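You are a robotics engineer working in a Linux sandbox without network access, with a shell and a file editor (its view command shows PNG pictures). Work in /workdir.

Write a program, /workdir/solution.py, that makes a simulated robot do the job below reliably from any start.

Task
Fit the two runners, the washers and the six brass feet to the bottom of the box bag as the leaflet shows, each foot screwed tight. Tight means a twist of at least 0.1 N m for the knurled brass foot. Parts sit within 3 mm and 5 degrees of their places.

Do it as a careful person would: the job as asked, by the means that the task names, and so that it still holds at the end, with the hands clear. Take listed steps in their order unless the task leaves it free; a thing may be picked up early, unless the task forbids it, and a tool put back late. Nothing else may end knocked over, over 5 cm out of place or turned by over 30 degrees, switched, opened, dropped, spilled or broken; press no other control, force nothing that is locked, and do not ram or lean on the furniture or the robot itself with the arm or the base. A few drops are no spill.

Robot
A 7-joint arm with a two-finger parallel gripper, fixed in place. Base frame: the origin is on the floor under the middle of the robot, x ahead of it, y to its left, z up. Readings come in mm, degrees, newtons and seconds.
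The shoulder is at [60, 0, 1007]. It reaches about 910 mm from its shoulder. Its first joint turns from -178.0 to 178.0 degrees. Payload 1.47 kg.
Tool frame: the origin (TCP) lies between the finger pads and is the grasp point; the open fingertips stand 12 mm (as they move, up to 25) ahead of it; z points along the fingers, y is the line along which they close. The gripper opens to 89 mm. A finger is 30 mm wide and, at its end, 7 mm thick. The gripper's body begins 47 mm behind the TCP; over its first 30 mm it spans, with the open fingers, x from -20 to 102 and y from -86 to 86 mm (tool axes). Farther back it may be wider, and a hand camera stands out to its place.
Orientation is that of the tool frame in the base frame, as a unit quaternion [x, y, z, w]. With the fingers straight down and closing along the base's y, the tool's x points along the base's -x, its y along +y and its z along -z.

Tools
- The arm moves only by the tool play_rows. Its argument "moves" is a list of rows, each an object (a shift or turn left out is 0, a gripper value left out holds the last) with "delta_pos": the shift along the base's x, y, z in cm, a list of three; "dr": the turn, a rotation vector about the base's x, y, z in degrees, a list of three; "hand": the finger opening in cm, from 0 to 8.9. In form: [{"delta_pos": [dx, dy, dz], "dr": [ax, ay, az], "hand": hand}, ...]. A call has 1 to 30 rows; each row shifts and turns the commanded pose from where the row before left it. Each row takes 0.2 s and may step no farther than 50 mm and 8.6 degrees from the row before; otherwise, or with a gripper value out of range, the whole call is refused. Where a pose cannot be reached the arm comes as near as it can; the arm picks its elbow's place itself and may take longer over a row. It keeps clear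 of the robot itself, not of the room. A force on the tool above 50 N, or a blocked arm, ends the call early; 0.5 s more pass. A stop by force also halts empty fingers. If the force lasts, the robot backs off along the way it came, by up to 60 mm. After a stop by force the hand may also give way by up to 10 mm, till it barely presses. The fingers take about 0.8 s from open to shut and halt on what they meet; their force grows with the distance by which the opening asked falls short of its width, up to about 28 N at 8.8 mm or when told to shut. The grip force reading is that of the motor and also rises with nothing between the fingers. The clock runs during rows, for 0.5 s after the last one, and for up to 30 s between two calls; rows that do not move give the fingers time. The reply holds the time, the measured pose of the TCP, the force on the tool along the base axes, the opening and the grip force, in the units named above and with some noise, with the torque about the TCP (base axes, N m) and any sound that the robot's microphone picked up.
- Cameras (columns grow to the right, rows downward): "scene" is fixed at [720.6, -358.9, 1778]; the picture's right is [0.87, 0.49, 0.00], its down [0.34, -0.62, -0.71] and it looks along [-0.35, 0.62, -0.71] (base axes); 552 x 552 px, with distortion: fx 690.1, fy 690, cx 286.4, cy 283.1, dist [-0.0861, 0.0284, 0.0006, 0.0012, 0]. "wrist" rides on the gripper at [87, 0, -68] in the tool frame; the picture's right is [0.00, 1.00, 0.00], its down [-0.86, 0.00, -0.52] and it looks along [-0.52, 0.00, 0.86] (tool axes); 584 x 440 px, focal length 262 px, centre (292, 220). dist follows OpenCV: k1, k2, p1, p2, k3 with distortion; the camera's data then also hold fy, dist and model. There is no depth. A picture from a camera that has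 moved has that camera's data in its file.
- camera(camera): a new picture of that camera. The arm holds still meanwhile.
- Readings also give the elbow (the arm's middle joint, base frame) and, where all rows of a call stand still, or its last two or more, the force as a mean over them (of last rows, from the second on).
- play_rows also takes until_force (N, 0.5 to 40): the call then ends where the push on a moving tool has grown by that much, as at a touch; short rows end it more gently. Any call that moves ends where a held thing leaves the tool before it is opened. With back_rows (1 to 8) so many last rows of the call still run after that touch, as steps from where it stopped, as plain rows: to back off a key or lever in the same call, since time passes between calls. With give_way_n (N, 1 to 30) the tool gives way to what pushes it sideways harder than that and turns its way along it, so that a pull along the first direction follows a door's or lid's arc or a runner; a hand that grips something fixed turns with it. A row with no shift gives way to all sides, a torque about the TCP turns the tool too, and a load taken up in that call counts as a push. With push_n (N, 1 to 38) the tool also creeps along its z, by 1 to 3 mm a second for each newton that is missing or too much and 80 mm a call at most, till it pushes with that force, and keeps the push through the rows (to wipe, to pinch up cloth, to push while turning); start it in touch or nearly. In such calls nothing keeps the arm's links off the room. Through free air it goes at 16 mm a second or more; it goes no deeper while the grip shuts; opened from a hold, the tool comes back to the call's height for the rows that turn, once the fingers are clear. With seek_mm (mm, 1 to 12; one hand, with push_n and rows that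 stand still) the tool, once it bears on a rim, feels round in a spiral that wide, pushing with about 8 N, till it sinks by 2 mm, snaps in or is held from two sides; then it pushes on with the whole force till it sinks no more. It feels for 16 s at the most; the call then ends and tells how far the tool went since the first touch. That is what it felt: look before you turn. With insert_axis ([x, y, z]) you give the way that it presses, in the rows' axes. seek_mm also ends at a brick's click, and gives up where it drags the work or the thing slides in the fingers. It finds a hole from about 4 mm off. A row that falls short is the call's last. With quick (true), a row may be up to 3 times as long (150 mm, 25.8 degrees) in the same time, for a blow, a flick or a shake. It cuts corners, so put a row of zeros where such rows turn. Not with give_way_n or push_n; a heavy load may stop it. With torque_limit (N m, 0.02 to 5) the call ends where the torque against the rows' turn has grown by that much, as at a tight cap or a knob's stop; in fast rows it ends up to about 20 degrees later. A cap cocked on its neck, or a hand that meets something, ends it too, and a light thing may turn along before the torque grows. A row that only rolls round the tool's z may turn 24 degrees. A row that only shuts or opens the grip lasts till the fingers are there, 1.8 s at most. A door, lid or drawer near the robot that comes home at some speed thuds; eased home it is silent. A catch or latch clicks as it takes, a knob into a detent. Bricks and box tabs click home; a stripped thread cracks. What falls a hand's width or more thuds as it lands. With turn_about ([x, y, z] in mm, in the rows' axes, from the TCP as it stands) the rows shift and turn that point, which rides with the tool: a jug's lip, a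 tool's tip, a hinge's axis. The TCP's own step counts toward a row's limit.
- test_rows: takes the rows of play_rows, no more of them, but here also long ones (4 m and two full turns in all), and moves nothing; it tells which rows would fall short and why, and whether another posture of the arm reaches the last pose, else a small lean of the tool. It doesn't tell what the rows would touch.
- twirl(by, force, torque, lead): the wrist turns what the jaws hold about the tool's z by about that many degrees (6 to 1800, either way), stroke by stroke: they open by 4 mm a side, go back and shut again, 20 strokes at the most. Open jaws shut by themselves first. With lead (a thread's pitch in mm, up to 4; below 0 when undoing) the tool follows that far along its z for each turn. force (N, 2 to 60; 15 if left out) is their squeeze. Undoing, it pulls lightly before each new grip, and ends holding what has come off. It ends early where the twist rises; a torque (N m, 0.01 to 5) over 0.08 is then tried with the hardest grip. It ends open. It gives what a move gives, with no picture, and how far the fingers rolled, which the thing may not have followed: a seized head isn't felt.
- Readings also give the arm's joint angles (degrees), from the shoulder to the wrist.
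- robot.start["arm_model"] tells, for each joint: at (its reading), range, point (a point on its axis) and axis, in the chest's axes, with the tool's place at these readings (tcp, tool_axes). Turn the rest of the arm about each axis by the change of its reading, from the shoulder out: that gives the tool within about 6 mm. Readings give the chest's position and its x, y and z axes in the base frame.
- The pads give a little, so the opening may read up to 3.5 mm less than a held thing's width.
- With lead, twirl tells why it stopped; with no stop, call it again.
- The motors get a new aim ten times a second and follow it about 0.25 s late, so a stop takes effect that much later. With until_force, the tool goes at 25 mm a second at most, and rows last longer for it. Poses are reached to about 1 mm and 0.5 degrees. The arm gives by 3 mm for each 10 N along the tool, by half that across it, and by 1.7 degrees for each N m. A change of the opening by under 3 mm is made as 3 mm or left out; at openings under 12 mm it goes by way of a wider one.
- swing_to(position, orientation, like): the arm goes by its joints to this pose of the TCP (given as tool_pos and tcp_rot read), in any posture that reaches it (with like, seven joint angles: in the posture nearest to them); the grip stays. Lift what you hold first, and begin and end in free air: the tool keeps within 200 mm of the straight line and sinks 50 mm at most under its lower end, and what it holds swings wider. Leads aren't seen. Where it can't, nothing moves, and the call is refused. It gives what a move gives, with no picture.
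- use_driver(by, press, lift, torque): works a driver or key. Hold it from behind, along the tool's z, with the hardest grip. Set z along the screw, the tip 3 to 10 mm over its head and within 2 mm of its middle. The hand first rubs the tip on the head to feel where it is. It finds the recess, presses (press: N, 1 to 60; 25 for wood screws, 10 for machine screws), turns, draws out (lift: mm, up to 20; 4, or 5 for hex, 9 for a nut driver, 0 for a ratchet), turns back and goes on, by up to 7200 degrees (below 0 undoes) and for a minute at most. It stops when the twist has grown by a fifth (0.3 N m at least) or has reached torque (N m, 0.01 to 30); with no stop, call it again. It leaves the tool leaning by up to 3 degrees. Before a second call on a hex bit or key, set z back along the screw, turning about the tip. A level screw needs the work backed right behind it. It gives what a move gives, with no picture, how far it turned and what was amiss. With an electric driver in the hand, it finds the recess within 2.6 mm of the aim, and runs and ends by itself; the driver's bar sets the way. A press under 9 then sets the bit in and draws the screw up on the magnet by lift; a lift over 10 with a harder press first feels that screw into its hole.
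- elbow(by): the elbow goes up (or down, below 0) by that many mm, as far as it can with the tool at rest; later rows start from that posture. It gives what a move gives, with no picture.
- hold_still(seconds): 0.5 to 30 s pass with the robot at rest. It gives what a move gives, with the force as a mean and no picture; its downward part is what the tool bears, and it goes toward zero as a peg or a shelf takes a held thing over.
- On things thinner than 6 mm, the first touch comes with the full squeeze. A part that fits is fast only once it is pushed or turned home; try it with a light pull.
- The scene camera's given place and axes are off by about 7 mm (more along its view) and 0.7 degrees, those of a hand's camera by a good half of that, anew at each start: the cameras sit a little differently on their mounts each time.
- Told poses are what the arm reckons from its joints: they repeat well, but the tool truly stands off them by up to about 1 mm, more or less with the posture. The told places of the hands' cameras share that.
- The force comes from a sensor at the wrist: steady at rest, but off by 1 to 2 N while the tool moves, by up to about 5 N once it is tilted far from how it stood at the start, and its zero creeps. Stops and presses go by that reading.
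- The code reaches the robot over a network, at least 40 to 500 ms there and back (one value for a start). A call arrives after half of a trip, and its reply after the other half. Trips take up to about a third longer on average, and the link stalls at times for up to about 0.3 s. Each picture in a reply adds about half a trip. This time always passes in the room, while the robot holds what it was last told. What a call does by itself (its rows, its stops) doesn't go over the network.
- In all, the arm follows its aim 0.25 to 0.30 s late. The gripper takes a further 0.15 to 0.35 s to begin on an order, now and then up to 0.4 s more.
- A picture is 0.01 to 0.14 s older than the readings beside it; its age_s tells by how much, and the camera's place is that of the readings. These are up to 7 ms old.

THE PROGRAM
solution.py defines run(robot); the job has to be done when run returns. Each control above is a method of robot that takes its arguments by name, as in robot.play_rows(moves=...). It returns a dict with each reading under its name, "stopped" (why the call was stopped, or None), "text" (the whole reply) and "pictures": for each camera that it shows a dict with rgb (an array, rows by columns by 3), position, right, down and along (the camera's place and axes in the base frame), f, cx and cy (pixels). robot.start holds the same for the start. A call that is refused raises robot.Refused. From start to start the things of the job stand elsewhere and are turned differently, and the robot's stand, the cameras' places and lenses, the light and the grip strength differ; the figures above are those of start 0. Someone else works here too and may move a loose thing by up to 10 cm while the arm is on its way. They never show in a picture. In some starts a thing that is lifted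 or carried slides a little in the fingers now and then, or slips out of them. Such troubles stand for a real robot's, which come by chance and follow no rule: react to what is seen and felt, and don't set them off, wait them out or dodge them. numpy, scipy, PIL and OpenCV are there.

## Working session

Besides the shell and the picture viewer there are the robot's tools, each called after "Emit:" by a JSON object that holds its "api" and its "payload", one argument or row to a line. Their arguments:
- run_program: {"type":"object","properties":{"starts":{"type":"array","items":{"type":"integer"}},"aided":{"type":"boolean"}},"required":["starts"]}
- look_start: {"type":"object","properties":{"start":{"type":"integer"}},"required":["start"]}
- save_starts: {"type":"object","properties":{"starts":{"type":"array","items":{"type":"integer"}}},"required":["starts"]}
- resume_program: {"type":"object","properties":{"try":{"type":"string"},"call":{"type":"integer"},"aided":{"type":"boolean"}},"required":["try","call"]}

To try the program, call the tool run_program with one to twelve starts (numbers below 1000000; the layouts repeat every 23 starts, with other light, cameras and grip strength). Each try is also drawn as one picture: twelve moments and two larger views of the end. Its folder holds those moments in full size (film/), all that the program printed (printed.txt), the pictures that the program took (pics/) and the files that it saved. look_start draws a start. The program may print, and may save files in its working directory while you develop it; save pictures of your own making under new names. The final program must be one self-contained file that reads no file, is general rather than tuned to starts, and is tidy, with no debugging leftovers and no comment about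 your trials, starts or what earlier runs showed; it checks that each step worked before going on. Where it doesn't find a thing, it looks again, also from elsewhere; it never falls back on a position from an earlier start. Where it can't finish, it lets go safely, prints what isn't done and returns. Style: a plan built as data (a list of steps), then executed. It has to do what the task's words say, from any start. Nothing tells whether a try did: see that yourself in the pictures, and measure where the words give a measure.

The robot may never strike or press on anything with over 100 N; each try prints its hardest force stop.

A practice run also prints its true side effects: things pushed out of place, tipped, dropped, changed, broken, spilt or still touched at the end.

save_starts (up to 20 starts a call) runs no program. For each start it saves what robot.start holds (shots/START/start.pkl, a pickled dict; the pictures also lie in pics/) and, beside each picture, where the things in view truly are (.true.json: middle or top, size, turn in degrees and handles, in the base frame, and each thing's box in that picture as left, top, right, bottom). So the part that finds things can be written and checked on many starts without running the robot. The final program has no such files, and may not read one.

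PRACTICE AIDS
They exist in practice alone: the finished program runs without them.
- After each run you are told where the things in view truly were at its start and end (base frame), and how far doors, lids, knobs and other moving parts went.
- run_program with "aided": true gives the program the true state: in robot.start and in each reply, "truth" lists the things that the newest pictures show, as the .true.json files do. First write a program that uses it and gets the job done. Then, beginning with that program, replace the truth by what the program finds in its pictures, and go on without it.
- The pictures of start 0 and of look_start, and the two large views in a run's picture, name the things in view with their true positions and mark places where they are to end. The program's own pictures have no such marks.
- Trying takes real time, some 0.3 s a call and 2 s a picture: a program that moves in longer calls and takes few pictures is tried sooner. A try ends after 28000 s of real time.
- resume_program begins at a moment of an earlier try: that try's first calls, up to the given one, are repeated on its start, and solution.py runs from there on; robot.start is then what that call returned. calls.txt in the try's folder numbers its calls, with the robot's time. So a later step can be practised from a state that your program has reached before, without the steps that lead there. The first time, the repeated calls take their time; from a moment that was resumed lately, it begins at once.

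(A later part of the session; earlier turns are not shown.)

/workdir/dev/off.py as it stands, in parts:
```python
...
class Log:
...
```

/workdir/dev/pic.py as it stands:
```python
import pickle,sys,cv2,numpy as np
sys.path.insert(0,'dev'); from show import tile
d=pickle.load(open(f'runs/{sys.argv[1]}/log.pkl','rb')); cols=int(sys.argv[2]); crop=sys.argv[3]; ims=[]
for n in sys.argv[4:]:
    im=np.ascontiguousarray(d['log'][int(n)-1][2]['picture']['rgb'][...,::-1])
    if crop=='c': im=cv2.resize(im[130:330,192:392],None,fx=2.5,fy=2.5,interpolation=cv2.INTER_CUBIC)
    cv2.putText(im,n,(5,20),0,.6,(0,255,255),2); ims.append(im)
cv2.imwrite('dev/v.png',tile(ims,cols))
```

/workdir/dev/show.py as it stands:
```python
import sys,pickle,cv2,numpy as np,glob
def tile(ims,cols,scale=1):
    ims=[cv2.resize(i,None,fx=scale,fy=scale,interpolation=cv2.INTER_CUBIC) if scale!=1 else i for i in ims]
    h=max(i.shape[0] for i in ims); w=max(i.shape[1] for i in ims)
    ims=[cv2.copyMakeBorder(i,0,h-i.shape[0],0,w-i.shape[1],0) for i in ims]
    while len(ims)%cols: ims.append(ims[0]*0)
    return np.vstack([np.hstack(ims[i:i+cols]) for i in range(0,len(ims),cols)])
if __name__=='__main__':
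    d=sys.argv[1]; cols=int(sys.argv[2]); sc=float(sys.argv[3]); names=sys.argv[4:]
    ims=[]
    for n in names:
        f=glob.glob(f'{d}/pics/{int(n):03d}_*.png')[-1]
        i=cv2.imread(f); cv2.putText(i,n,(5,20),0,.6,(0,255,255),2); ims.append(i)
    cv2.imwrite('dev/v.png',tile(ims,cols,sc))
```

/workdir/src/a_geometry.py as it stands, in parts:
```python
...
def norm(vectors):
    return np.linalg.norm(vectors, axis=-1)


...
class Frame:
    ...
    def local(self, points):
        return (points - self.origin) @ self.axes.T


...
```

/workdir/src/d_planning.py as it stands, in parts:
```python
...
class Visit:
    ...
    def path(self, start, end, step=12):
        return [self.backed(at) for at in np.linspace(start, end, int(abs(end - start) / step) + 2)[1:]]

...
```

```bash
cd /workdir; cat src/b_vision.py
```

```text
# ---------------------------------------------------------------------------------------------
# Pictures

@dataclass(frozen=True)
class Edges:
    """Points of a body's outline in one view, and the places where they were seen."""
    view: "View"
    points: np.ndarray
    normals: np.ndarray
    pixels: np.ndarray
    share: float

    def misses(self, points):
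        return ((self.view.project(points) - self.pixels) * self.normals).sum(axis=1)


def disc(diameter):
    size = int(diameter) | 1
    return cv2.getStructuringElement(cv2.MORPH_ELLIPSE, (size, size))


class View:
    """A picture with its camera. Colours are taken relative to `grey`, the table's colour."""

    def __init__(self, picture, mount=np.zeros(6), grey=np.full(3, 120.0)):
        self.rgb = np.asarray(picture["rgb"], np.float32)
        self.size = np.array(self.rgb.shape[1::-1])
        self.told = (np.array(picture["position"], float),
                     np.column_stack([picture[name] for name in ("right", "down", "along")]))
        self.focal = np.array([picture["f"], picture.get("fy", picture["f"])])
        self.middle = np.array([picture["cx"], picture["cy"]])
        self.bend = np.array(picture.get("dist", (0, 0)), float)[:2]
        self.grey = grey
        self.remount(mount)

    def remount(self, mount):
        """Correct the told camera pose by a shift and a turn in the camera's own axes."""
        place, axes = self.told
        self.place = place + axes @ mount[:3]
        self.axes = axes @ Rot.from_rotvec(mount[3:], degrees=True).as_matrix()

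    def project(self, points):
        local = (points - self.place) @ self.axes
        flat = local[..., :2] / np.maximum(local[..., 2:], 1e-3)
        if self.bend.any():
            square = np.minimum((flat ** 2).sum(-1, keepdims=True), 1.0)
            flat = flat * (1 + self.bend[0] * square + self.bend[1] * square ** 2)
        return flat * self.focal + self.middle

    def shows(self, points):
        pixels = self.project(points)
        return ((pixels > 1) & (pixels < self.size - 2)).all(axis=-1)

    def sample(self, image, points):
        """The image's values at a 2-D array of points; 0 outside the picture."""
        pixels = np.clip(self.project(points), -9999, 9999).astype(np.float32)
        return cv2.remap(image.astype(np.float32), pixels[..., 0], pixels[..., 1], cv2.INTER_LINEAR)

    def lookup(self, mask, points):
        pixels = np.rint(np.clip(self.project(points), 0, self.size - 1)).astype(int)
        return mask[pixels[..., 1], pixels[..., 0]] & self.shows(points)

    def colours(self, blur):
        smooth = (cv2.GaussianBlur(self.rgb, (0, 0), blur) + 4) / (self.grey + 4)
        return smooth.astype(np.float32).transpose(2, 0, 1)

    def tones(self, blur):
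        """Redness, yellowness and brightness as logarithms of ratios; 0 on the table."""
        red, green, blue = np.log(self.colours(blur))
        return red - green, green - blue, green

    @cached_property
    def brass(self):
        red, green, blue = np.log(self.colours(0.5) + 0.03)
        return np.clip(2 * green - red - blue, 0, 0.45)

    @cached_property
    def knurl(self):
        """Brass, also where it mirrors the bag's leather."""
        red, _, blue = np.log(self.colours(0.5) + 0.03)
        return np.clip(red - blue - 0.8, self.brass, 0.45)

    @cached_property
    def dark(self):
        red, _, blue = self.colours(0.5)
        return 0.4 * blue - red

    @cached_property
    def tan(self):
        red, green, blue = np.log(self.colours(0.8) + 0.03)
        return np.clip(np.minimum(2 * (red - green - 0.17), green - blue), 0, 0.3)

    @cached_property
    def colourless(self):
        redness, yellowness, light = self.tones(1.0)
        return (np.hypot(redness - 0.05, yellowness - 0.03) < 0.17) & (light < -0.1)

    def leather(self):
        redness, yellowness, _ = self.tones(1.0)
        return (redness > 0.2) & (yellowness < 0.35 * redness)

    def floors(self):
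        """Masks of the bare table, and of table and wooden boards together."""
        redness, yellowness, light = self.tones(1.3)
        table = ((np.abs(redness + 0.005) < 0.033) & (np.abs(yellowness) < 0.05)
                 & (light > -0.8) & (light < 0.45))
        wood = (np.abs(redness - 0.22) < 0.065) & (np.abs(yellowness - 0.3) < 0.1) & (light > -0.7)
        table, wood = (ndimage.binary_opening(mask, np.ones((4, 4))) for mask in (table, wood))
        return table, ndimage.binary_closing(table | wood, np.ones((5, 5)))

    def rim(self, body, count=36):
        """Evenly spaced points of a convex body's outline, with their outward normals."""
        pixels = self.project(body)
        corners = cv2.convexHull(pixels.astype(np.float32), returnPoints=False).ravel()
        corners = np.r_[corners, corners[0]]
        lengths = np.r_[0, np.cumsum(norm(np.diff(pixels[corners], axis=0)))]
        marks = (np.arange(count) + 0.5) / count * lengths[-1]
        points = np.column_stack([np.interp(marks, lengths, column) for column in body[corners].T])
        along = np.diff(pixels[corners], axis=0)[np.searchsorted(lengths, marks) - 1]
        return points, unit(along[:, ::-1] * [1, -1])

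    def edges(self, cue, body, slack):
        """Where `cue` falls off around a body that is up to `slack` pixels from its given place."""
        if self.shows(body).mean() < 0.6:
            return None
        points, normals = self.rim(body)
        points, normals = points[self.shows(points)], normals[self.shows(points)]
        image, pixels = getattr(self, cue), self.project(points)
        softness = 1.3 if norm(body - self.place).mean() < 135 else 0.8

        def fall(places):
            inner, outer = (cv2.remap(image, (places + step * normals).astype(np.float32), None,
                                      cv2.INTER_LINEAR) for step in (-softness, softness))
            return inner - outer

        shifts = np.array(list(product(range(-slack, slack + 1), repeat=2)))
        fits = np.sqrt(np.maximum(fall(pixels + shifts[:, None]), 0)).mean(axis=1)
        pixels = pixels + shifts[fits.argmax()]
        steps = np.arange(-3, 3.01, 0.25)[:, None]
        falls = np.maximum(fall(pixels + steps[..., None] * normals), 1e-6)
        peaks = (falls * np.exp(-steps ** 2 / 16)).argmax(axis=0)
        weights = falls ** 3 * (np.abs(steps - steps[peaks, 0]) < 1.3)
        pixels = pixels + ((weights * steps).sum(axis=0) / weights.sum(axis=0))[:, None] * normals
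        sharp = (falls.max(axis=0) > 0.08) & (np.abs(steps[peaks, 0]) < 2.9)
        if sharp.mean() < 0.4:
            return None
        return Edges(self, points[sharp], normals[sharp], pixels[sharp], sharp.mean())


def find_leather(view):
    """Points of the largest patch of maroon leather, taken to lie level with the bag's bottom."""
    grid = Grid(Frame((0, 0), 0), (-900, 1000), (-1000, 1000), 2.0)
    mask = ndimage.binary_opening(view.sample(view.leather(), grid.points + UP * BAG_TOP) > 0.5,
                                  np.ones((9, 9)))
    labels, count = ndimage.label(mask)
    if not count:
        return np.zeros((0, 3))
    return grid.points[labels == 1 + np.bincount(labels.ravel())[1:].argmax()]


def table_colour(views, frame):
    """The commonest colour around the bag."""
    points = Grid(frame, (-230, 130), (-300, 300), 6.0).points + UP * TABLE
    colours = np.vstack([view.sample(cv2.GaussianBlur(view.rgb, (0, 0), 1.5), points)[view.shows(points)]
                         for view in views])
    hues = -np.diff(np.log(colours + 4))
    counts, edges = np.histogramdd(hues, [np.arange(-0.4, 0.4, 0.01)] * 2)
    peak = np.unravel_index(ndimage.gaussian_filter(counts, 1).argmax(), counts.shape)
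    return np.median(colours[norm(hues - edges[0][list(peak)] - 0.005) < 0.03], axis=0)


def calibrate(views, frame):
    """Fit the camera's mounting error and the bag's place to the studs' outlines in all views."""
    bodies = [stud(0).body + [x, y, STUD_LENGTH] for x, y in product(STUD_ROWS, STUD_COLUMNS)]

    def misfit(guess):
        for view in views:
            view.remount(guess[:6])
        bag = Frame(guess[6:8], guess[9])
        misses = [edges.misses(bag.world(points + UP * guess[8])) + guess[10] for edges, points in seen]
        return np.concatenate(misses + [guess[:6] * 0.05])

    guess = np.r_[np.zeros(6), frame.origin[:2], BAG_TOP, frame.yaw, 0.0]
    for slack in (22, 6, 1):
        frame, top = Frame(guess[6:8], guess[9]), UP * guess[8]
        found = [view.edges("brass", frame.world(body + top), slack) for view in views for body in bodies]
        seen = [(edges, frame.local(edges.points) - top) for edges in found if edges]
        if len(seen) < 20:
            raise Setback("the studs are not seen")
        guess = least_squares(misfit, guess, loss="cauchy", f_scale=0.25 + slack / 4).x
        error = np.median(np.abs(misfit(guess)))
    if error > 0.7:
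        raise Setback("the studs do not agree between the pictures")
    return guess[:6], Frame(guess[6:8], guess[9]), guess[8]


def spots(view, kind, grid, level):
    """Where round marks of a kind's size and colour appear, if they are at this level; two feet may touch."""
    diameter = np.ptp(kind.marks[-1][1][:, 0]) / grid.cell
    points = grid.points + UP * level
    cue = view.sample(view.brass if kind is FOOT else -view.colours(0.5)[0], points)
    if kind is FOOT:
        mask, fitting, sizes = cue > 0.24, np.ones_like(cue), (0.65, 1.55)
    elif kind is WASHER:
        mask = cue > 0.72 * cv2.morphologyEx(cue, cv2.MORPH_OPEN, disc(1.5 * diameter))
        fitting, sizes = view.sample(view.colourless, points), (0.8, 1.3)
    else:
        mask = cue > 0.82 * cv2.morphologyEx(cue, cv2.MORPH_OPEN, disc(2.2 * diameter))
        fitting, sizes = view.sample(view.tan > 0.2, points), (0.6, 1.7)
    mask = ndimage.binary_opening(ndimage.binary_fill_holes(mask), disc(0.5 * diameter))
    fitting = ndimage.uniform_filter(fitting, int(17 / grid.cell))
    found = []
    for contour in cv2.findContours(mask.astype(np.uint8), cv2.RETR_EXTERNAL, cv2.CHAIN_APPROX_NONE)[0]:
        (column, row), across, angle = cv2.minAreaRect(contour)
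        short, long = (np.sort(across) + 1) / diameter
        if not sizes[0] < short < sizes[1] or fitting[int(row), int(column)] <= 0.5:
            continue
        ends = [0] if long < sizes[1] else [-0.5, 0.5] if kind is FOOT and long < 2 * sizes[1] else []
        along = heading(angle + 90 * np.argmax(across))[1::-1] * (long - 1.1) * diameter
        found += [grid.frame.world([*(grid.corner + ([row, column] + end * along) * grid.cell), level])
                  for end in ends]
    return found


def triangulate(views, kind, grid, level):
    """Marks near this level on which at least two views agree."""
    rays = [(view.place, spot) for view in views for spot in spots(view, kind, grid, level)]
    if not rays:
        return []
    eyes, hits = np.array(rays).transpose(1, 0, 2)
    across = np.eye(3) - np.einsum("ni,nj->nij", unit(hits - eyes), unit(hits - eyes))

    def crossing(chosen):
        return np.linalg.solve(across[chosen].sum(0), np.einsum("nij,nj->i", across[chosen], hits[chosen]))

    options = []
    for pair in map(list, combinations(range(len(rays)), 2)):
        if norm(np.diff(hits[pair], axis=0)) < 20 and norm(np.diff(eyes[pair], axis=0)) > 40:
            misses = norm(np.einsum("nij,nj->ni", across, crossing(pair) - hits))
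            if misses[pair].max() < 1.5 and abs(crossing(pair)[2] - level) < 16:
                options.append(((misses < 3).sum() - misses[pair].max(), crossing(misses < 3)))
    marks = []
    for _, mark in sorted(options, key=lambda option: -option[0]):
        if all(norm((mark - other)[:2]) > 14 for other in marks):
            marks.append(mark)
    return marks


def detect(views, kind, grid, level):
    """Parts of a kind that lie on or a little above this level, the clearest first."""
    marks = triangulate(views, kind, grid, level + 10)
    if kind is RUNNER:
        parts = [Part(kind, (one + other - UP * kind.height) / 2, about_z(bearing(one - other)))
                 for one, other in combinations(marks, 2)
                 if abs(norm(one - other) - np.ptp(STUD_COLUMNS)) < 4
                 and norm(marks - (one + other) / 2).min() < 5]
    else:
        parts = [Part(kind, mark) for mark in marks]
    found = []
    for part in parts:
        fits = [adjust(part, [view], 5 * view.axes.T[:2], slacks=(2,))[1] for view in views]
        if np.sort(fits)[1] < 1.1:
            found.append((np.sort(fits)[1], part))
    return [part for _, part in sorted(found, key=first)]


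def adjust(part, views, shifts, twists=(), slacks=(6, 1)):
    """Fit a part to its edges; `shifts` and `twists` are the motions to be expected of it.

    Returns the part, the mean miss in pixels and the number of views that showed it.
    """
    shifts, twists = np.reshape(shifts, (-1, 3)), np.reshape(twists, (-1, 3))
    amounts = np.zeros(len(shifts) + len(twists) + 1)

    def moved(by):
        return part.nudged(by[:len(shifts)] @ shifts, by[len(shifts):-1] @ twists)

    def misfit(by):
        trial = moved(by)
        misses = [edges.misses(trial.place + trial.turn.apply(points)) for edges, points in seen]
        return np.r_[np.concatenate(misses) + by[-1] / 4, by]

    for slack in slacks:
        fitted = moved(amounts)
        found = [view.edges(cue, points, slack) for view in views for cue, points in fitted.marks()]
        seen = [(edges, fitted.turn.inv().apply(edges.points - fitted.place)) for edges in found if edges]
        if not seen:
            return part, np.inf, 0
        amounts = least_squares(misfit, amounts, loss="soft_l1", f_scale=0.4, xtol=1e-3, ftol=1e-3).x
    error = np.minimum(np.abs(misfit(amounts)[:-len(amounts)]), 2).mean()
    share = np.mean([edges.share for edges, _ in seen])
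    return moved(amounts), error + (1 - share), len({edges.view for edges, _ in seen})


def hole_contrast(foot, views):
    """How much darker than its surroundings the hole is, where the pose would put it in sight."""
    ring = foot.place + foot.turn.apply(np.vstack([lathe((r, FOOT.side[0]), count=8) for r in (1, 5)]))
    contrasts = []
    for view in views:
        if -foot.axis @ unit(view.place - foot.place) > 0.4:
            hole, face = np.median(view.sample(view.rgb[..., 0], ring.reshape(2, 8, 3)), axis=1)
            contrasts.append(1 - hole / max(face, 1))
    return np.mean(contrasts) if contrasts else None


def locate(part, views):
    """The part's exact pose from two or more views, or None if they do not show it there."""
    anywhere = 10 * np.eye(3)
    rough = part
    part, _, count = adjust(part, views, anywhere, 10 * UP, slacks=(6,))
    if count < 2 or norm(part.place - rough.place) > 10:
        return None
    guesses = [part]
    if part.kind is FOOT:
        attitudes = [(0, 0), (180, 0)] + [(90, yaw) for yaw in range(0, 360, 60)]
        guesses = [replace(part, turn=Rot.from_euler("yz", angles, degrees=True)) for angles in attitudes]
    fits = []
    for guess in guesses:
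        fit, error, count = adjust(guess, views, anywhere, 20 * np.eye(3), slacks=(2, 1, 0))
        contrast = hole_contrast(fit, views) if part.kind is FOOT else None
        doubt = 0 if contrast is None else np.clip(0.3 - contrast, -0.2, 0.3)
        fits.append((error + doubt if count >= 2 else np.inf, fit))
    error, part = min(fits, key=first)
    if error > 1.0:
        return None
    lean = part.tilt - 90 * round(part.tilt / 90)
    resting = part.nudged(np.zeros(3), unit(np.cross(part.axis, UP) + 1e-9) * lean)
    resting, resting_error, _ = adjust(resting, views, anywhere, 20 * UP, slacks=(1, 0))
    if abs(lean) > (4 if part.kind is RUNNER else 12) and error < 0.75 * resting_error:
        return part
    if part.kind is WASHER and abs(resting.bottom - PEG_SHOULDER) < 2:
        return adjust(resting.nudged(UP * (PEG_SHOULDER - resting.bottom)), views, anywhere[:2], slacks=(1,))[0]
    return resting
```

```bash
cd /workdir; python3 dev/pic.py 029_start16 3 c 250 254 258 && cp dev/v.png dev/v1.png; python3 dev/pic.py 029_start13 3 c 162 168 211 215 221 268; cp dev/v.png dev/v2.png; cat dev/off.py
```

```text
import sys,pickle,glob,json,time; sys.path.insert(0,'dev')
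for fn in sorted(glob.glob('src/[a-z]_*.py')): exec(compile(open(fn).read(),fn,'exec'))
from show import tile
np.set_printoptions(linewidth=200,suppress=True,precision=1)
def load13(s):
    log=pickle.load(open(f'runs/013_start{s}/log.pkl','rb')); c,f=dict(log)['frame']; fr=Frame(c,f)
    pics=[r['pictures']['wrist'] for t,r in log if t in('first','survey','bag')]
    grey=table_colour([View(p) for p in pics[:7]],fr); V=[View(p,grey=grey) for p in pics]
    mount,fr,top=calibrate(V,fr); T={}
    for t,r in log:
        if t in('first','survey'):
            for o in r['truth']: T[(o['name'],tuple(o['centre']))]=o
    return V,mount,fr,top,list(T.values())
class Log:
    def __init__(s,name):
        d=pickle.load(open(f'runs/{name}/log.pkl','rb')); s.log=d['log']; s.mount=d['mount']; s.grey=d['grey']; s.top=d['top']; s.frame=Frame(*d['frame']); s.name=name
        s.trace=open(f'runs/{name}/trace.txt').read().split('\n')
    def view(s,n): return View(s.log[n-1][2]['picture'],s.mount,s.grey)
    def pose(s,n):
        while 'tool_pos' not in s.log[n-1][2]: n-=1
        return Pose.read(s.log[n-1][2])
    def truth(s,n,name,near):
        T=[o for o in s.log[n-1][2]['truth'] if name in o['name'] and 'rest' not in o['name']]
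        return min(T,key=lambda o:norm(o['centre']-near))
    def calls(s,tag): return [int(l.split()[0]) for l in s.trace if tag in l]
def survey(L, k=0):
    """planner and parts from the k-th survey of a logged run"""
    n=L.calls('    map ')[k] if False else [int(l.split()[1]) for l in L.trace if l.startswith('    map ')][k]
    cams=[i+1 for i,(name,a,r) in enumerate(L.log[:n]) if name=='camera']
    cams=cams[-11:-4] if k==0 else cams[-7:]
    V=[L.view(i) for i in cams]; g=Grid(L.frame,(-300,280),(-440,380),1.5)
    PP=[adjust(p,V,5*np.eye(3))[0] for kind in STACK for p in detect(V,kind,g,TABLE)]
    s=int(L.name.split('start')[1]); body=Body(pickle.load(open(f'shots/{s%23}/start.pkl','rb')))
    return Planner(body,Terrain(V,L.frame,L.top,PP)),PP,V
def why(pl,p,pose,opening):
    pts=pl.body.points(pose,opening); r=np.array([pl.terrain.room(q[None]) for q in pts]); k=r.argmin()
    return f"room {r.min():.1f} at {pl.frame.local(pts[k])} tool {pose.axes@(pts[k]-pose.place)} reach {pl.reaches(pose)} slack {pl.body.slack(pose):.0f} bend {pl.body.posture(pose)[5]:.0f}"
```

View /workdir/dev/v1.png

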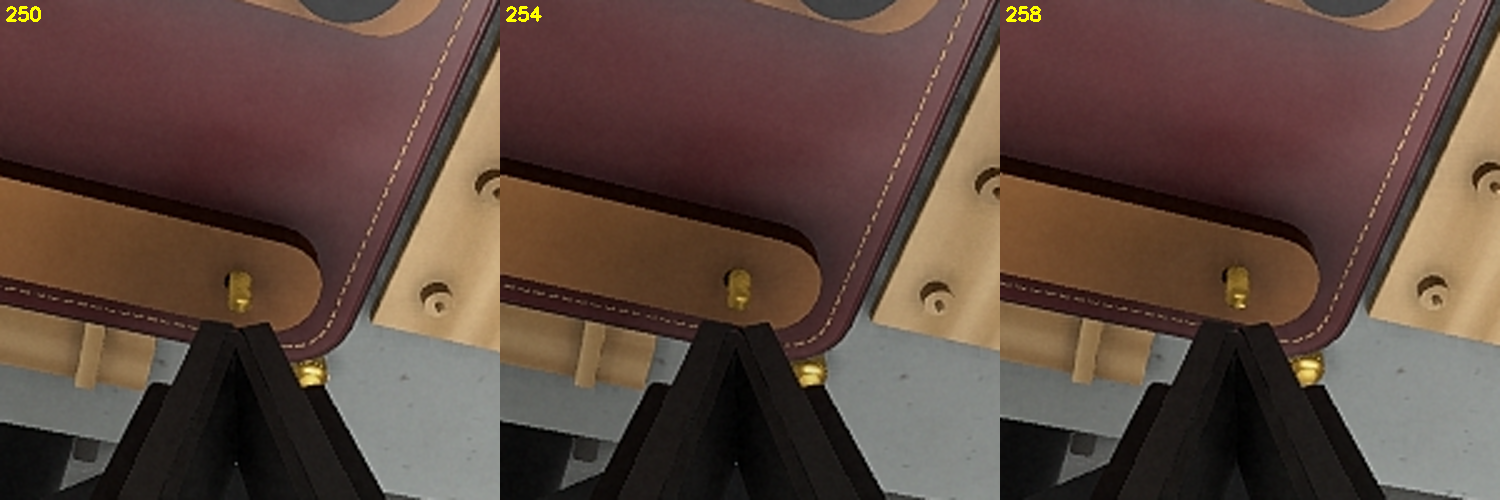

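View /workdir/dev/v2.png

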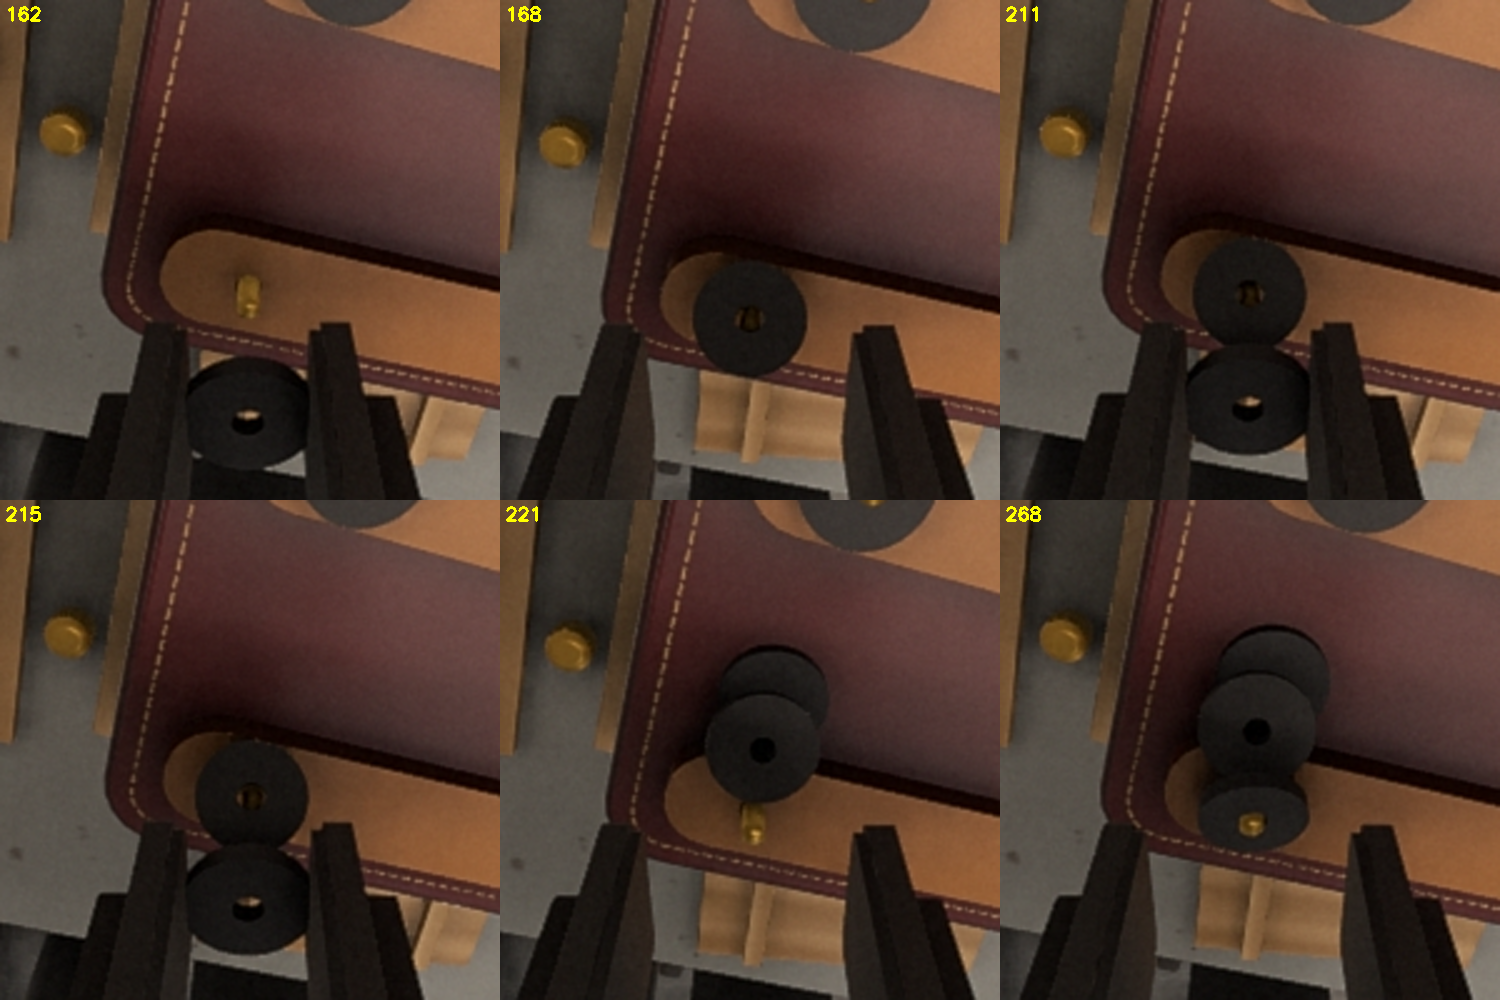

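```bash
cd /workdir; python3 - <<'E'
import sys; sys.path.insert(0,'dev')
from off import *
L=Log('029_start16')
for n in range(244,278):
    name,k,r=L.log[n-1]
    T=[o for o in (r.get('truth') or []) if 'washer' in o['name']]
    if name=='camera': print(n,'cam'); continue
    print(n,name,r['t'],r['tool_pos'],r['grip_width'],r['finger_force'],r['ft_force'],r['stopped'],len(k.get('moves',[])), [(o['centre'],o['tilt']) for o in T if norm(np.array(o['centre'])-r['tool_pos'])<45])
E
grep -h "line_up washer" runs/02[5-9]*/trace.txt | awk '{print}' | sed 's/.*shift/shift/' | python3 -c "
import sys,re,numpy as np
n=0;bad=[]
for l in sys.stdin:
    m=re.search(r'true-est \[(.*?)\]',l)
    if not m: continue
    v=np.array(m.group(1).split(),float); n+=1
    if np.hypot(*v[:2])>1.6 or abs(v[2])>1.6: bad.append(l.strip())
print(n,len(bad)); print('\n'.join(bad))"
```

```text
244 cam
245 play_rows 447.0 [104.0, 675.3, 777.6] 35.5 0.0 [0.0, 0.5, 0.9] None 19 [([105.0, 675.0, 758.0], 0)]
246 play_rows 448.7 [103.9, 675.3, 777.7] 22.9 27.9 [0.0, 0.6, 1.2] None 3 [([104.0, 675.0, 758.0], 0)]
247 play_rows 451.1 [104.1, 675.7, 939.3] 20.4 22.9 [0.1, 0.5, 0.8] None 9 [([105.0, 675.0, 960.0], 1)]
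248 play_rows 454.3 [300.4, 429.5, 939.7] 20.4 22.8 [-0.1, 0.4, 0.6] None 13 [([301.0, 429.0, 960.0], 1)]
249 play_rows 455.9 [301.9, 429.2, 925.2] 20.0 23.1 [-0.3, 0.7, 0.9] None 5 [([302.0, 428.0, 946.0], 1)]
250 cam
251 play_rows 457.3 [301.6, 428.8, 939.3] 20.0 22.9 [0.4, 0.3, 0.9] None 4 [([301.0, 428.0, 960.0], 1)]
252 play_rows 458.7 [301.6, 428.8, 939.3] 20.0 22.6 [0.4, 0.3, 0.9] None 4 [([301.0, 428.0, 960.0], 1)]
253 play_rows 460.3 [301.8, 428.7, 925.6] 20.0 22.9 [0.1, 0.5, 0.6] None 5 [([302.0, 428.0, 946.0], 1)]
254 cam
255 play_rows 461.8 [302.2, 429.3, 939.2] 20.0 23.0 [-0.3, 0.6, 0.8] None 4 [([302.0, 428.0, 960.0], 1)]
256 play_rows 463.1 [301.7, 428.5, 940.0] 20.0 22.9 [-0.2, 0.4, 0.7] None 4 [([301.0, 428.0, 961.0], 2)]
257 play_rows 464.7 [301.6, 428.4, 925.9] 20.0 22.8 [-0.1, 0.7, 0.8] None 5 [([301.0, 428.0, 946.0], 2)]
258 cam
259 play_rows 466.2 [300.9, 428.8, 940.6] 20.0 23.1 [0.0, 0.5, 0.8] None 4 [([301.0, 428.0, 961.0], 2)]
260 play_rows 467.6 [301.5, 429.5, 939.6] 20.0 23.0 [0.1, 0.4, 0.2] None 4 [([302.0, 429.0, 960.0], 1)]
261 play_rows 469.1 [302.0, 429.5, 925.3] 20.0 23.2 [0.0, 0.5, 0.8] None 5 [([302.0, 429.0, 946.0], 1)]
262 cam
263 play_rows 470.6 [301.6, 429.3, 939.3] 20.0 23.4 [0.0, 0.1, 0.8] None 4 [([302.0, 428.0, 960.0], 1)]
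264 play_rows 472.0 [301.6, 429.3, 939.3] 20.0 22.9 [0.0, 0.1, 0.8] None 4 [([302.0, 428.0, 960.0], 1)]
265 play_rows 473.5 [301.8, 429.2, 925.2] 20.0 23.5 [0.1, 0.4, 0.7] None 5 [([302.0, 428.0, 946.0], 1)]
266 cam
267 play_rows 475.0 [301.6, 429.3, 938.9] 20.0 23.2 [0.1, 0.9, 0.5] None 4 [([302.0, 428.0, 960.0], 1)]
268 play_rows 476.4 [301.6, 429.2, 939.7] 20.0 23.2 [0.3, 0.5, 0.6] None 4 [([301.0, 429.0, 960.0], 2)]
269 play_rows 477.9 [301.5, 429.2, 926.3] 20.0 22.8 [0.0, 0.4, 1.0] None 5 [([301.0, 428.0, 947.0], 2)]
270 cam
271 play_rows 479.4 [301.5, 429.0, 940.6] 20.0 22.8 [0.1, 0.3, 1.0] None 4 [([301.0, 428.0, 961.0], 2)]
272 play_rows 481.3 [297.7, 485.0, 940.2] 20.0 22.7 [0.1, 0.7, 0.7] None 6 [([297.0, 484.0, 961.0], 2)]
273 play_rows 483.3 [297.7, 485.4, 899.1] 20.0 23.2 [0.1, 0.3, 0.9] None 7 [([297.0, 485.0, 920.0], 2)]
274 play_rows 487.2 [297.4, 485.1, 886.4] 20.0 22.9 [-0.2, 0.7, 0.9] None 17 [([297.0, 485.0, 907.0], 2)]
275 play_rows 488.8 [297.5, 485.1, 886.8] 35.9 0.0 [0.1, 0.7, 2.2] None 3 [([294.0, 488.0, 873.0], 90)]
276 play_rows 490.4 [297.3, 485.1, 940.1] 35.9 0.1 [-0.2, 0.8, 0.9] None 5 []
277 play_rows 492.8 [201.8, 352.6, 1029.7] 35.9 0.0 [0.0, 0.8, 0.8] None 9 []
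155 26
shift [-0.2 -0.5 -1.2] tilt 1.1 err 0.52 true-est [0.2 0.2 1.7] tilt 0
shift [-1.1 -0.7 -0.5] tilt 1.0 err 0.64 true-est [1.2 1.1 0.3] tilt 0
shift [-0.9 -0.2 -0.7] tilt 1.5 err 0.70 true-est [1.7 0.4 0.7] tilt 0
shift [-1.4 -0.7 -0.1] tilt 4.8 err 0.63 true-est [2.5 1.6 2.2] tilt 3
shift [-0.6 -0.   0.1] tilt 1.9 err 0.50 true-est [2.5 1.3 2.4] tilt 1
shift [-0.5 -0.6 -0.8] tilt 2.3 err 0.67 true-est [1.4 1.  1.2] tilt 0
shift [-0.1 -0.1 -0.4] tilt 1.5 err 0.53 true-est [1.2 1.7 2.7] tilt 2
shift [-0.4 -0.3 -0.1] tilt 2.4 err 0.56 true-est [1.3 1.3 2.9] tilt 1
shift [-0.3 -0.9 -0.1] tilt 0.2 err 0.61 true-est [0.6 1.5 0.1] tilt 0
shift [-0.7 -1.1 -0.3] tilt 4.7 err 0.54 true-est [0.7 1.9 0.5] tilt 0
shift [-0.7 -1.  -0.1] tilt 7.1 err 1.29 true-est [0.6 1.6 2.2] tilt 15
shift [-0.7 -1.3  0.3] tilt 15.8 err 0.93 true-est [0.9 1.9 1.6] tilt 15
shift [-0.4 -0.7 -0.4] tilt 0.5 err 0.91 true-est [1.3 1.3 1. ] tilt 0
shift [-0.9 -1.2 -0.2] tilt 15.4 err 0.88 true-est [1.4 1.9 2.3] tilt 7
shift [-1.4 -1.4  0.2] tilt 6.7 err 0.82 true-est [1.6 1.1 0.2] tilt 0
shift [-1.3 -0.6 -0.5] tilt 6.9 err 0.88 true-est [1.8 0.4 0.2] tilt 0
shift [-1.7 -2.7  0. ] tilt 1.1 err 0.75 true-est [1.7 2.8 3.5] tilt 0
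shift [ 0.1  1.  -0.9] tilt 0.3 err 1.61 true-est [-0.1 -2.5 41.4] tilt 1
shift [0. 0. 0.] tilt 0.4 err inf true-est [ 0.1 -1.  40.1] tilt 1
shift [-0.5  0.5 -2.7] tilt 0.4 err 1.56 true-est [-0.3 -1.  42.5] tilt 2
shift [0. 0. 0.] tilt 0.2 err inf true-est [-0.  -0.7 40.4] tilt 1
shift [ 0.6  1.  -1. ] tilt 0.4 err 1.50 true-est [-0.4 -2.3 41.5] tilt 1
shift [-0.   0.5 -2.4] tilt 0.4 err 1.52 true-est [-0.7 -1.8 42.8] tilt 2
shift [-0.5 -0.6 -0.3] tilt 6.4 err 0.86 true-est [ 0.9  1.4 -0.3] tilt 0
shift [-0.6 -0.1 -0.3] tilt 0.6 err 0.44 true-est [1.7 0.4 0.1] tilt 0
shift [-0.8 -0.2 -1.3] tilt 0.6 err 0.64 true-est [0.9 0.2 1.8] tilt 1
```

```bash
cd /workdir; grep -H -E "!!.*(left the tool|slipped|has slid|not seen in the jaws)" runs/0{19,2}*/trace.txt 2>/dev/null | sed 's/runs\///; s/\/trace.txt//' | cut -c1-120 | awk '{k=$1; c[k]++; if (c[k]<=3) print}' | head -70
```

```text
022_start0:  !! 178 the washer is not seen in the jaws as expected
022_start0:  !! 217 the washer is not seen in the jaws as expected
022_start13:  !! 48 the arm was stopped: stopped in row 9: the held thing left the tool; the commanded pose is now the m
022_start14:  !! 42 the arm was stopped: stopped in row 7: the held thing left the tool; the commanded pose is now the m
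022_start15:  !! 153 the washer is not seen in the jaws as expected
022_start20:  !! 205 the arm was stopped: stopped in row 4: the held thing left the tool; the commanded pose is now the 
022_start20:  !! 322 the arm was stopped: stopped in row 6: the held thing left the tool; the commanded pose is now the 
022_start20:  !! 424 the arm was stopped: stopped in row 5: the held thing left the tool; the commanded pose is now the 
027_start10:  !! 290 the arm was stopped: stopped in row 13: the held thing left the tool; the commanded pose is now the
027_start13:  !! 227 the arm was stopped: stopped in row 5: the held thing left the tool; the commanded pose is now the 
027_start13:  !! 364 the arm was stopped: stopped in row 6: the held thing left the tool; the commanded pose is now the 
027_start15:  !! 466 the arm was stopped: stopped in row 8: the held thing left the tool; the commanded pose is now the 
027_start17:  !! 42 the arm was stopped: stopped in row 6: the held thing left the tool; the commanded pose is now the m
027_start17:  !! 86 the arm was stopped: stopped in row 4: the held thing left the tool; the commanded pose is now the m
027_start17:  !! 233 the washer is not seen in the jaws as expected
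027_start21:  !! 257 the foot is not seen in the jaws as expected
027_start22:  !! 306 the arm was stopped: stopped in row 4: the held thing left the tool; the commanded pose is now the 
027_start4:  !! 248 the arm was stopped: stopped in row 12: the held thing left the tool; the commanded pose is now the 
027_start6:  !! 41 the arm was stopped: the held thing left the tool; the commanded pose is now the measured one
027_start7:  !! 269 the foot has slid in the jaws
029_start10:  !! 115 the washer has slid in the jaws
029_start10:  !! 135 the washer has slid in the jaws
029_start16:  !! 250 the washer is not seen in the jaws as expected
029_start16:  !! 254 the washer is not seen in the jaws as expected
029_start16:  !! 258 the washer is not seen in the jaws as expected
029_start17:  !! 459 the arm was stopped: stopped in row 9: the held thing left the tool; the commanded pose is now the 
029_start6:  !! 67 the arm was stopped: stopped in row 7: the held thing left the tool; the commanded pose is now the me
```

```bash
cd /workdir; cat > dev/t42.py <<'E'
import sys,re; sys.path.insert(0,'dev')
from off import *
for name in sys.argv[1:]:
    try: L=Log(name)
    except Exception as e: continue
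    for l in L.trace:
        if '!!' in l and 'left the tool' in l:
            n=int(l.split()[1]); r0=L.log[n-1][2]
            k=n-1
            while 'tool_pos' not in L.log[k-1][2]: k-=1
            rp=L.log[k-1][2]
            T=[o for o in rp.get('truth',[]) if any(x in o['name'] for x in('washer','foot','leather runner'))]
            if not T: continue
            o=min(T,key=lambda o:norm(np.array(o['centre'])-rp['tool_pos']))
            after=[]
            for j in (n,n+1,n+2):
                T=[q for q in L.log[j-1][2].get('truth',[]) if q['name']==o['name']]
                if T:
                    q=min(T,key=lambda q:norm((np.array(q['centre'])-r0['tool_pos'])[:2])); after.append((L.frame.local(np.array(q['centre'])).round().tolist(),q['tilt']))
            print(name,n,o['name'][-6:],'prev',L.frame.local(np.array(rp['tool_pos'])).round(),'at',L.frame.local(np.array(r0['tool_pos'])).round(),'w',r0['grip_width'],after[::2])
E
python3 dev/t42.py 022_start13 022_start14 022_start20 027_start10 027_start13 027_start15 027_start17 027_start22 027_start4 027_start6 029_start17 029_start6; grep -B6 -A12 "has slid" runs/029_start10/trace.txt | cut -c1-190
```

```text
022_start13 48 runner prev [-203.   -6.  778.] at [-203.   -6.  940.] w 0.0 [([-208.0, -10.0, 759.0], 0), ([-208.0, -10.0, 759.0], 0)]
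022_start14 42 runner prev [-182.  -41.  779.] at [-183.  -41.  940.] w 0.0 [([-189.0, -44.0, 759.0], 0), ([-189.0, -44.0, 759.0], 0)]
022_start20 205 s foot prev [-189.  126.  766.] at [-190.  125.  863.] w 0.0 [([-208.0, 192.0, 747.0], 0), ([-208.0, 192.0, 747.0], 0)]
022_start20 322 s foot prev [  66. -312.  766.] at [  62. -300.  907.] w 0.0 [([2.0, -340.0, 747.0], 176), ([2.0, -340.0, 747.0], 180)]
022_start20 424 s foot prev [ -74. -259.  771.] at [ -17. -250.  877.] w 0.0 [([-71.0, -312.0, 749.0], 90), ([-73.0, -312.0, 749.0], 87)]
027_start10 290 s foot prev [ 37.   2. 939.] at [ 12. -32. 944.] w 0.0 [([50.0, -0.0, 907.0], 13), ([50.0, -0.0, 907.0], 13)]
027_start13 227 s foot prev [-189. -260.  768.] at [-190. -259.  876.] w 0.0 [([-189.0, -213.0, 749.0], 89), ([-193.0, -215.0, 749.0], 87)]
027_start13 364 s foot prev [-187. -226.  769.] at [-170. -251.  901.] w 0.0 [([-75.0, -283.0, 749.0], 89), ([-78.0, -289.0, 749.0], 87)]
027_start15 466 s foot prev [-221.  249.  767.] at [-222.  248.  939.] w 0.0 [([-220.0, 250.0, 761.0], 18), ([-194.0, 172.0, 749.0], 87)]
027_start17 42 runner prev [-182.  -19.  779.] at [-182.  -19.  937.] w 0.0 [([-180.0, -17.0, 759.0], 0), ([-180.0, -17.0, 759.0], 0)]
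027_start17 86 runner prev [ -5.  43. 889.] at [ -5.  43. 940.] w 0.0 [([-5.0, 42.0, 867.0], 0), ([-5.0, 42.0, 867.0], 0)]
027_start17 494 s foot prev [-153. -220.  940.] at [ -0. -95. 940.] w 0.0 [([39.0, -84.0, 885.0], 0), ([39.0, -84.0, 885.0], 0)]
027_start22 306 s foot prev [ 37. -86. 937.] at [ 38. -85. 947.] w 0.0 [([37.0, -86.0, 906.0], 6), ([37.0, -86.0, 906.0], 6)]
027_start4 248 s foot prev [ 37.  -1. 939.] at [ 37.   1. 947.] w 0.0 [([46.0, -1.0, 906.0], 12), ([46.0, -1.0, 906.0], 12)]
027_start6 41 runner prev [-150.  -49. 1030.] at [-150.  -49. 1030.] w 0.0 [([-130.0, -1.0, 763.0], 5), ([-131.0, 0.0, 759.0], 0)]
029_start17 459 s foot prev [  54. -302.  940.] at [  17. -105.  939.] w 0.0 [([37.0, -1.0, 886.0], 0), ([37.0, -1.0, 886.0], 0)]
029_start6 67 runner prev [-135.    2.  781.] at [-172.   24.  938.] w 0.0 [([-160.0, 23.0, 759.0], 180), ([-160.0, 23.0, 759.0], 180)]
# 100 put on the far left washer
    105 locate washer [125.8 649.7 757.2] shift [ 0.4 -0.5  0.8] tilt 0 true-est [-0.2  0.8 -0. ] tilt 0
    grasp [-104.9  194.5  758. ] yaw 45 p 0 r 0 o 36 room 12 slack 72 [ 0.   0.  19.9] lean -0
    109 last_look washer shift [-0.4  0.4  0. ] tilt 0.0 err 0.25 true-est [ 0.2  0.4 -0. ] tilt 0
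  110 play_rows t218 [125.7 649.  777.2] F [0.  0.  0.1] g 37.7 J [ 76.  49.  12. -11.  54.   0.] None []
    115 line_up washer shift [-0.4  0.4 -1.2] tilt 3.0 err 0.21 true-est [ 1.  -0.2  1.5] tilt 3
  !! 115 the washer has slid in the jaws
    depth washer -22.0 lean 0.8
    rest [  0.  -42.5 867.4] yaw 0 p -0 o 36 room 8 tilt 0
  119 play_rows t239 [367.9 555.7 887.2] F [-0.2 -0.1  0.6] g 24.1 J [60. 37.  2. -1. 65. 16.] stopped in row 15: the force on the tool changed by as much  []
    126 locate washer [367.9 555.8 864.7] shift [ 1.  -0.  -0.6] tilt 0 true-est [1.1 0.2 0.9] tilt 0
    grasp [  0.6 -43.2 864.1] yaw 0 p 0 r 0 o 36 room 7 slack 75 [ 0.   0.  24.5] lean 0
    129 last_look washer shift [-0.2  0.   0. ] tilt 0.0 err 0.70 true-est [1.3 0.2 0.9] tilt 0
  130 play_rows t257 [368.9 556.2 888.4] F [-0.2  0.  -0.1] g 35.7 J [58. 36.  5. -3. 64. 18.] None []
    135 line_up washer shift [ 0.3 -0.5 -0.5] tilt 3.4 err 0.20 true-est [-0.2  1.   1.3] tilt 4
  !! 135 the washer has slid in the jaws
    depth washer -22.0 lean 1.3
    rest [  0.  -42.5 864.7] yaw 0 p 0 o 36 room 7 tilt 0
  139 play_rows t277 [367.9 556.8 888.3] F [-0.1 -0.3  0.7] g 24.1 J [59. 36.  3. -2. 64. 17.] stopped in row 17: the force on the tool changed by as much  []
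    146 locate washer [367.2 556.1 864.7] shift [ 0.7  0.8 -0.3] tilt 0 true-est [1.1 0.1 0.6] tilt 0
    grasp [  0.7 -41.8 864.4] yaw 0 p 0 r 0 o 36 room 7 slack 74 [ 0.   0.  24.2] lean 0
    149 last_look washer shift [-0.1 -0.2  0. ] tilt 0.0 err 0.59 true-est [1.2 0.3 0.6] tilt 0
  150 play_rows t294 [367.7 556.6 887.9] F [ 0.1 -0.2  0.1] g 36. J [56. 37.  6. -4. 64. 18.] None []
    155 line_up washer shift [-0.1 -0.5 -0.7] tilt 3.1 err 0.28 true-est [0.8 1.1 1.2] tilt 3
    155 bag_shift stud shift [-0.1  0.3  0. ] tilt 0.0 err 0.57 
  157 play_rows t308 [303.2 672.5 896.5] F [ 0.  -0.2  0.2] g 24.1 J [ 67.  64.  11. -10.  85.  -2.] None []
  158 play_rows t312 [302.9 672.1 895.8] F [0.  0.  3.5] g 24.1 J [ 67.  63.  11. -10.  84.  -2.] None []
    depth washer 12.4 lean 1.4
```

```bash
cd /workdir; sed -n '/near runner/,/far left washer/p' runs/029_start6/trace.txt | cut -c1-200; ls runs/029_start6 runs/029_start6/film
```

```text
# 55 lay the near runner
    60 locate runner [211.7 388.4 759.1] shift [-0.2  0.1  0.4] tilt 0 true-est [-0.4 -0.5 -0.5] tilt 0
    grasp [-130.     0.3  759.5] yaw 90 p -8 r -13 o 38 room 8 slack 155 [-0.   0.  21.4] lean -8
  62 elbow t122 [163.  377.5 939.7] F [-0.4 -0.6  1.1] g 37.6 J [109. -19. -26. -28.  55. -36.] None []
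    64 last_look runner shift [ 0.1 -0.2  0. ] tilt 0.0 err 0.35 true-est [-0.5 -0.3 -0.5] tilt 0
  65 play_rows t131 [206.8 386.5 780.7] F [-0.3 -0.3  0.8] g 37.6 J [102.   9. -30. -27.  20. -39.] None []
  67 play_rows t135 [164.9 375.  938.5] F [-0.2 -0.4  0.7] g 0. J [108. -20. -26. -28.  54. -36.] stopped in row 7: the held thing left the tool; the commande []
  !! 67 the arm was stopped: stopped in row 7: the held thing left the tool; the commanded pose is now the measured one
  70 elbow t141 [ 231.8  338.9 1029.6] F [ 0.2 -0.1  0.7] g 29.9 J [ 95. -22. -27. -10.  74.   9.] None []
  76 elbow t150 [  -9.6  466.4 1060. ] F [-1.1 -0.7  0.6] g 88.9 J [ 85. -14.  23. -26.  58.  74.] None []
    map 86 [1, 6, 6] edge 328. top 863.3 [-3.4 -5.5  6.3 -0.1  0.6 -0.2]
  89 elbow t174 [ 87.8 425.6 891.9] F [-0.2  0.   0.4] g 38.5 J [48. -9. 40. -2. 39. 45.] None []
  92 elbow t179 [ 31.2 333.1 823.2] F [-1.6 -1.4  1.5] g 38.5 J [ 72.  15.  49. -52.  77. 157.] None []
    93 locate runner [174.5 383.4 758.8] shift [-0.2  0.1  0.3] tilt 0 true-est [-0.4 -0.5 -0.1] tilt 180
    grasp [-159.7   23.   759.1] yaw 88 p 0 r 0 o 38 room 12 slack 175 [ 0.   0.  19.9] lean -0
  95 elbow t187 [173.3 383.9 939.1] F [0.3 0.1 0.1] g 38.5 J [-62.  16. 138. -12.  58. -50.] None []
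    97 last_look runner shift [ 0.3 -0.2  0. ] tilt 0.0 err 0.34 true-est [-0.7 -0.3 -0.1] tilt 180
  98 play_rows t196 [175.2 383.7 778.9] F [-0.3  0.3  0.3] g 38.5 J [-61. -12. 136.  17.  30. -72.] None []
  101 elbow t201 [174.6 383.3 939.6] F [0.1 0.2 0.1] g 26. J [-60.  16. 136. -13.  59. -50.] None []
  103 elbow t206 [ 232.1  339.4 1029.6] F [ 0.5  0.2 -0.2] g 26. J [-97.  20. 162.  -6.  74.   6.] None []
  !! 103 swing_to was refused: it found no way there; nothing moved
  105 elbow t210 [276.9 454.6 939.9] F [-0.3  0.3 -0.5] g 26. J [-84.  -9. 147.   6.  60. -75.] None []
    107 line_up runner shift [ 0.3  0.3 -1.8] tilt 0.2 err 0.36 true-est [-1.   0.  -0.5] tilt 180
    107 bag_shift stud shift [0.2 0.3 0. ] tilt 0.0 err 0.43 
    107 bag_shift stud shift [0.3 0.1 0. ] tilt 0.0 err 0.39 
    107 bag_shift stud shift [ 0.3 -0.1  0. ] tilt 0.0 err 0.40 
  109 play_rows t220 [277.3 454.3 888.9] F [0.2 0.1 0.9] g 26. J [-84. -14. 146.   9.  53. -77.] stopped in row 28: the force on the tool changed by as much  []
  110 play_rows t224 [277.3 454.3 888.9] F [0.2 0.1 2.5] g 26. J [-83. -14. 146.   9.  53. -77.] None []
    depth runner 19.1 lean 0.1
    113 confirm runner shift [-0.5  0.4  0. ] tilt 0.0 err 0.35 
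# 114 put on the far left washer
runs/029_start6:
calls.txt
film
film.png
log.pkl
pics
printed.txt
solution.py
trace.txt

runs/029_start6/film:
00_0s.png
01_33s.png
02_74s.png
03_102s.png
04_158s.png
05_224s.png
06_314s.png
07_435s.png
08_603s.png
09_707s.png
10_828s.png
11_965s.png
```

```bash
cd /workdir; python3 dev/pic.py 029_start6 2 f 60 93 107 113
```

```text
(no output)
```

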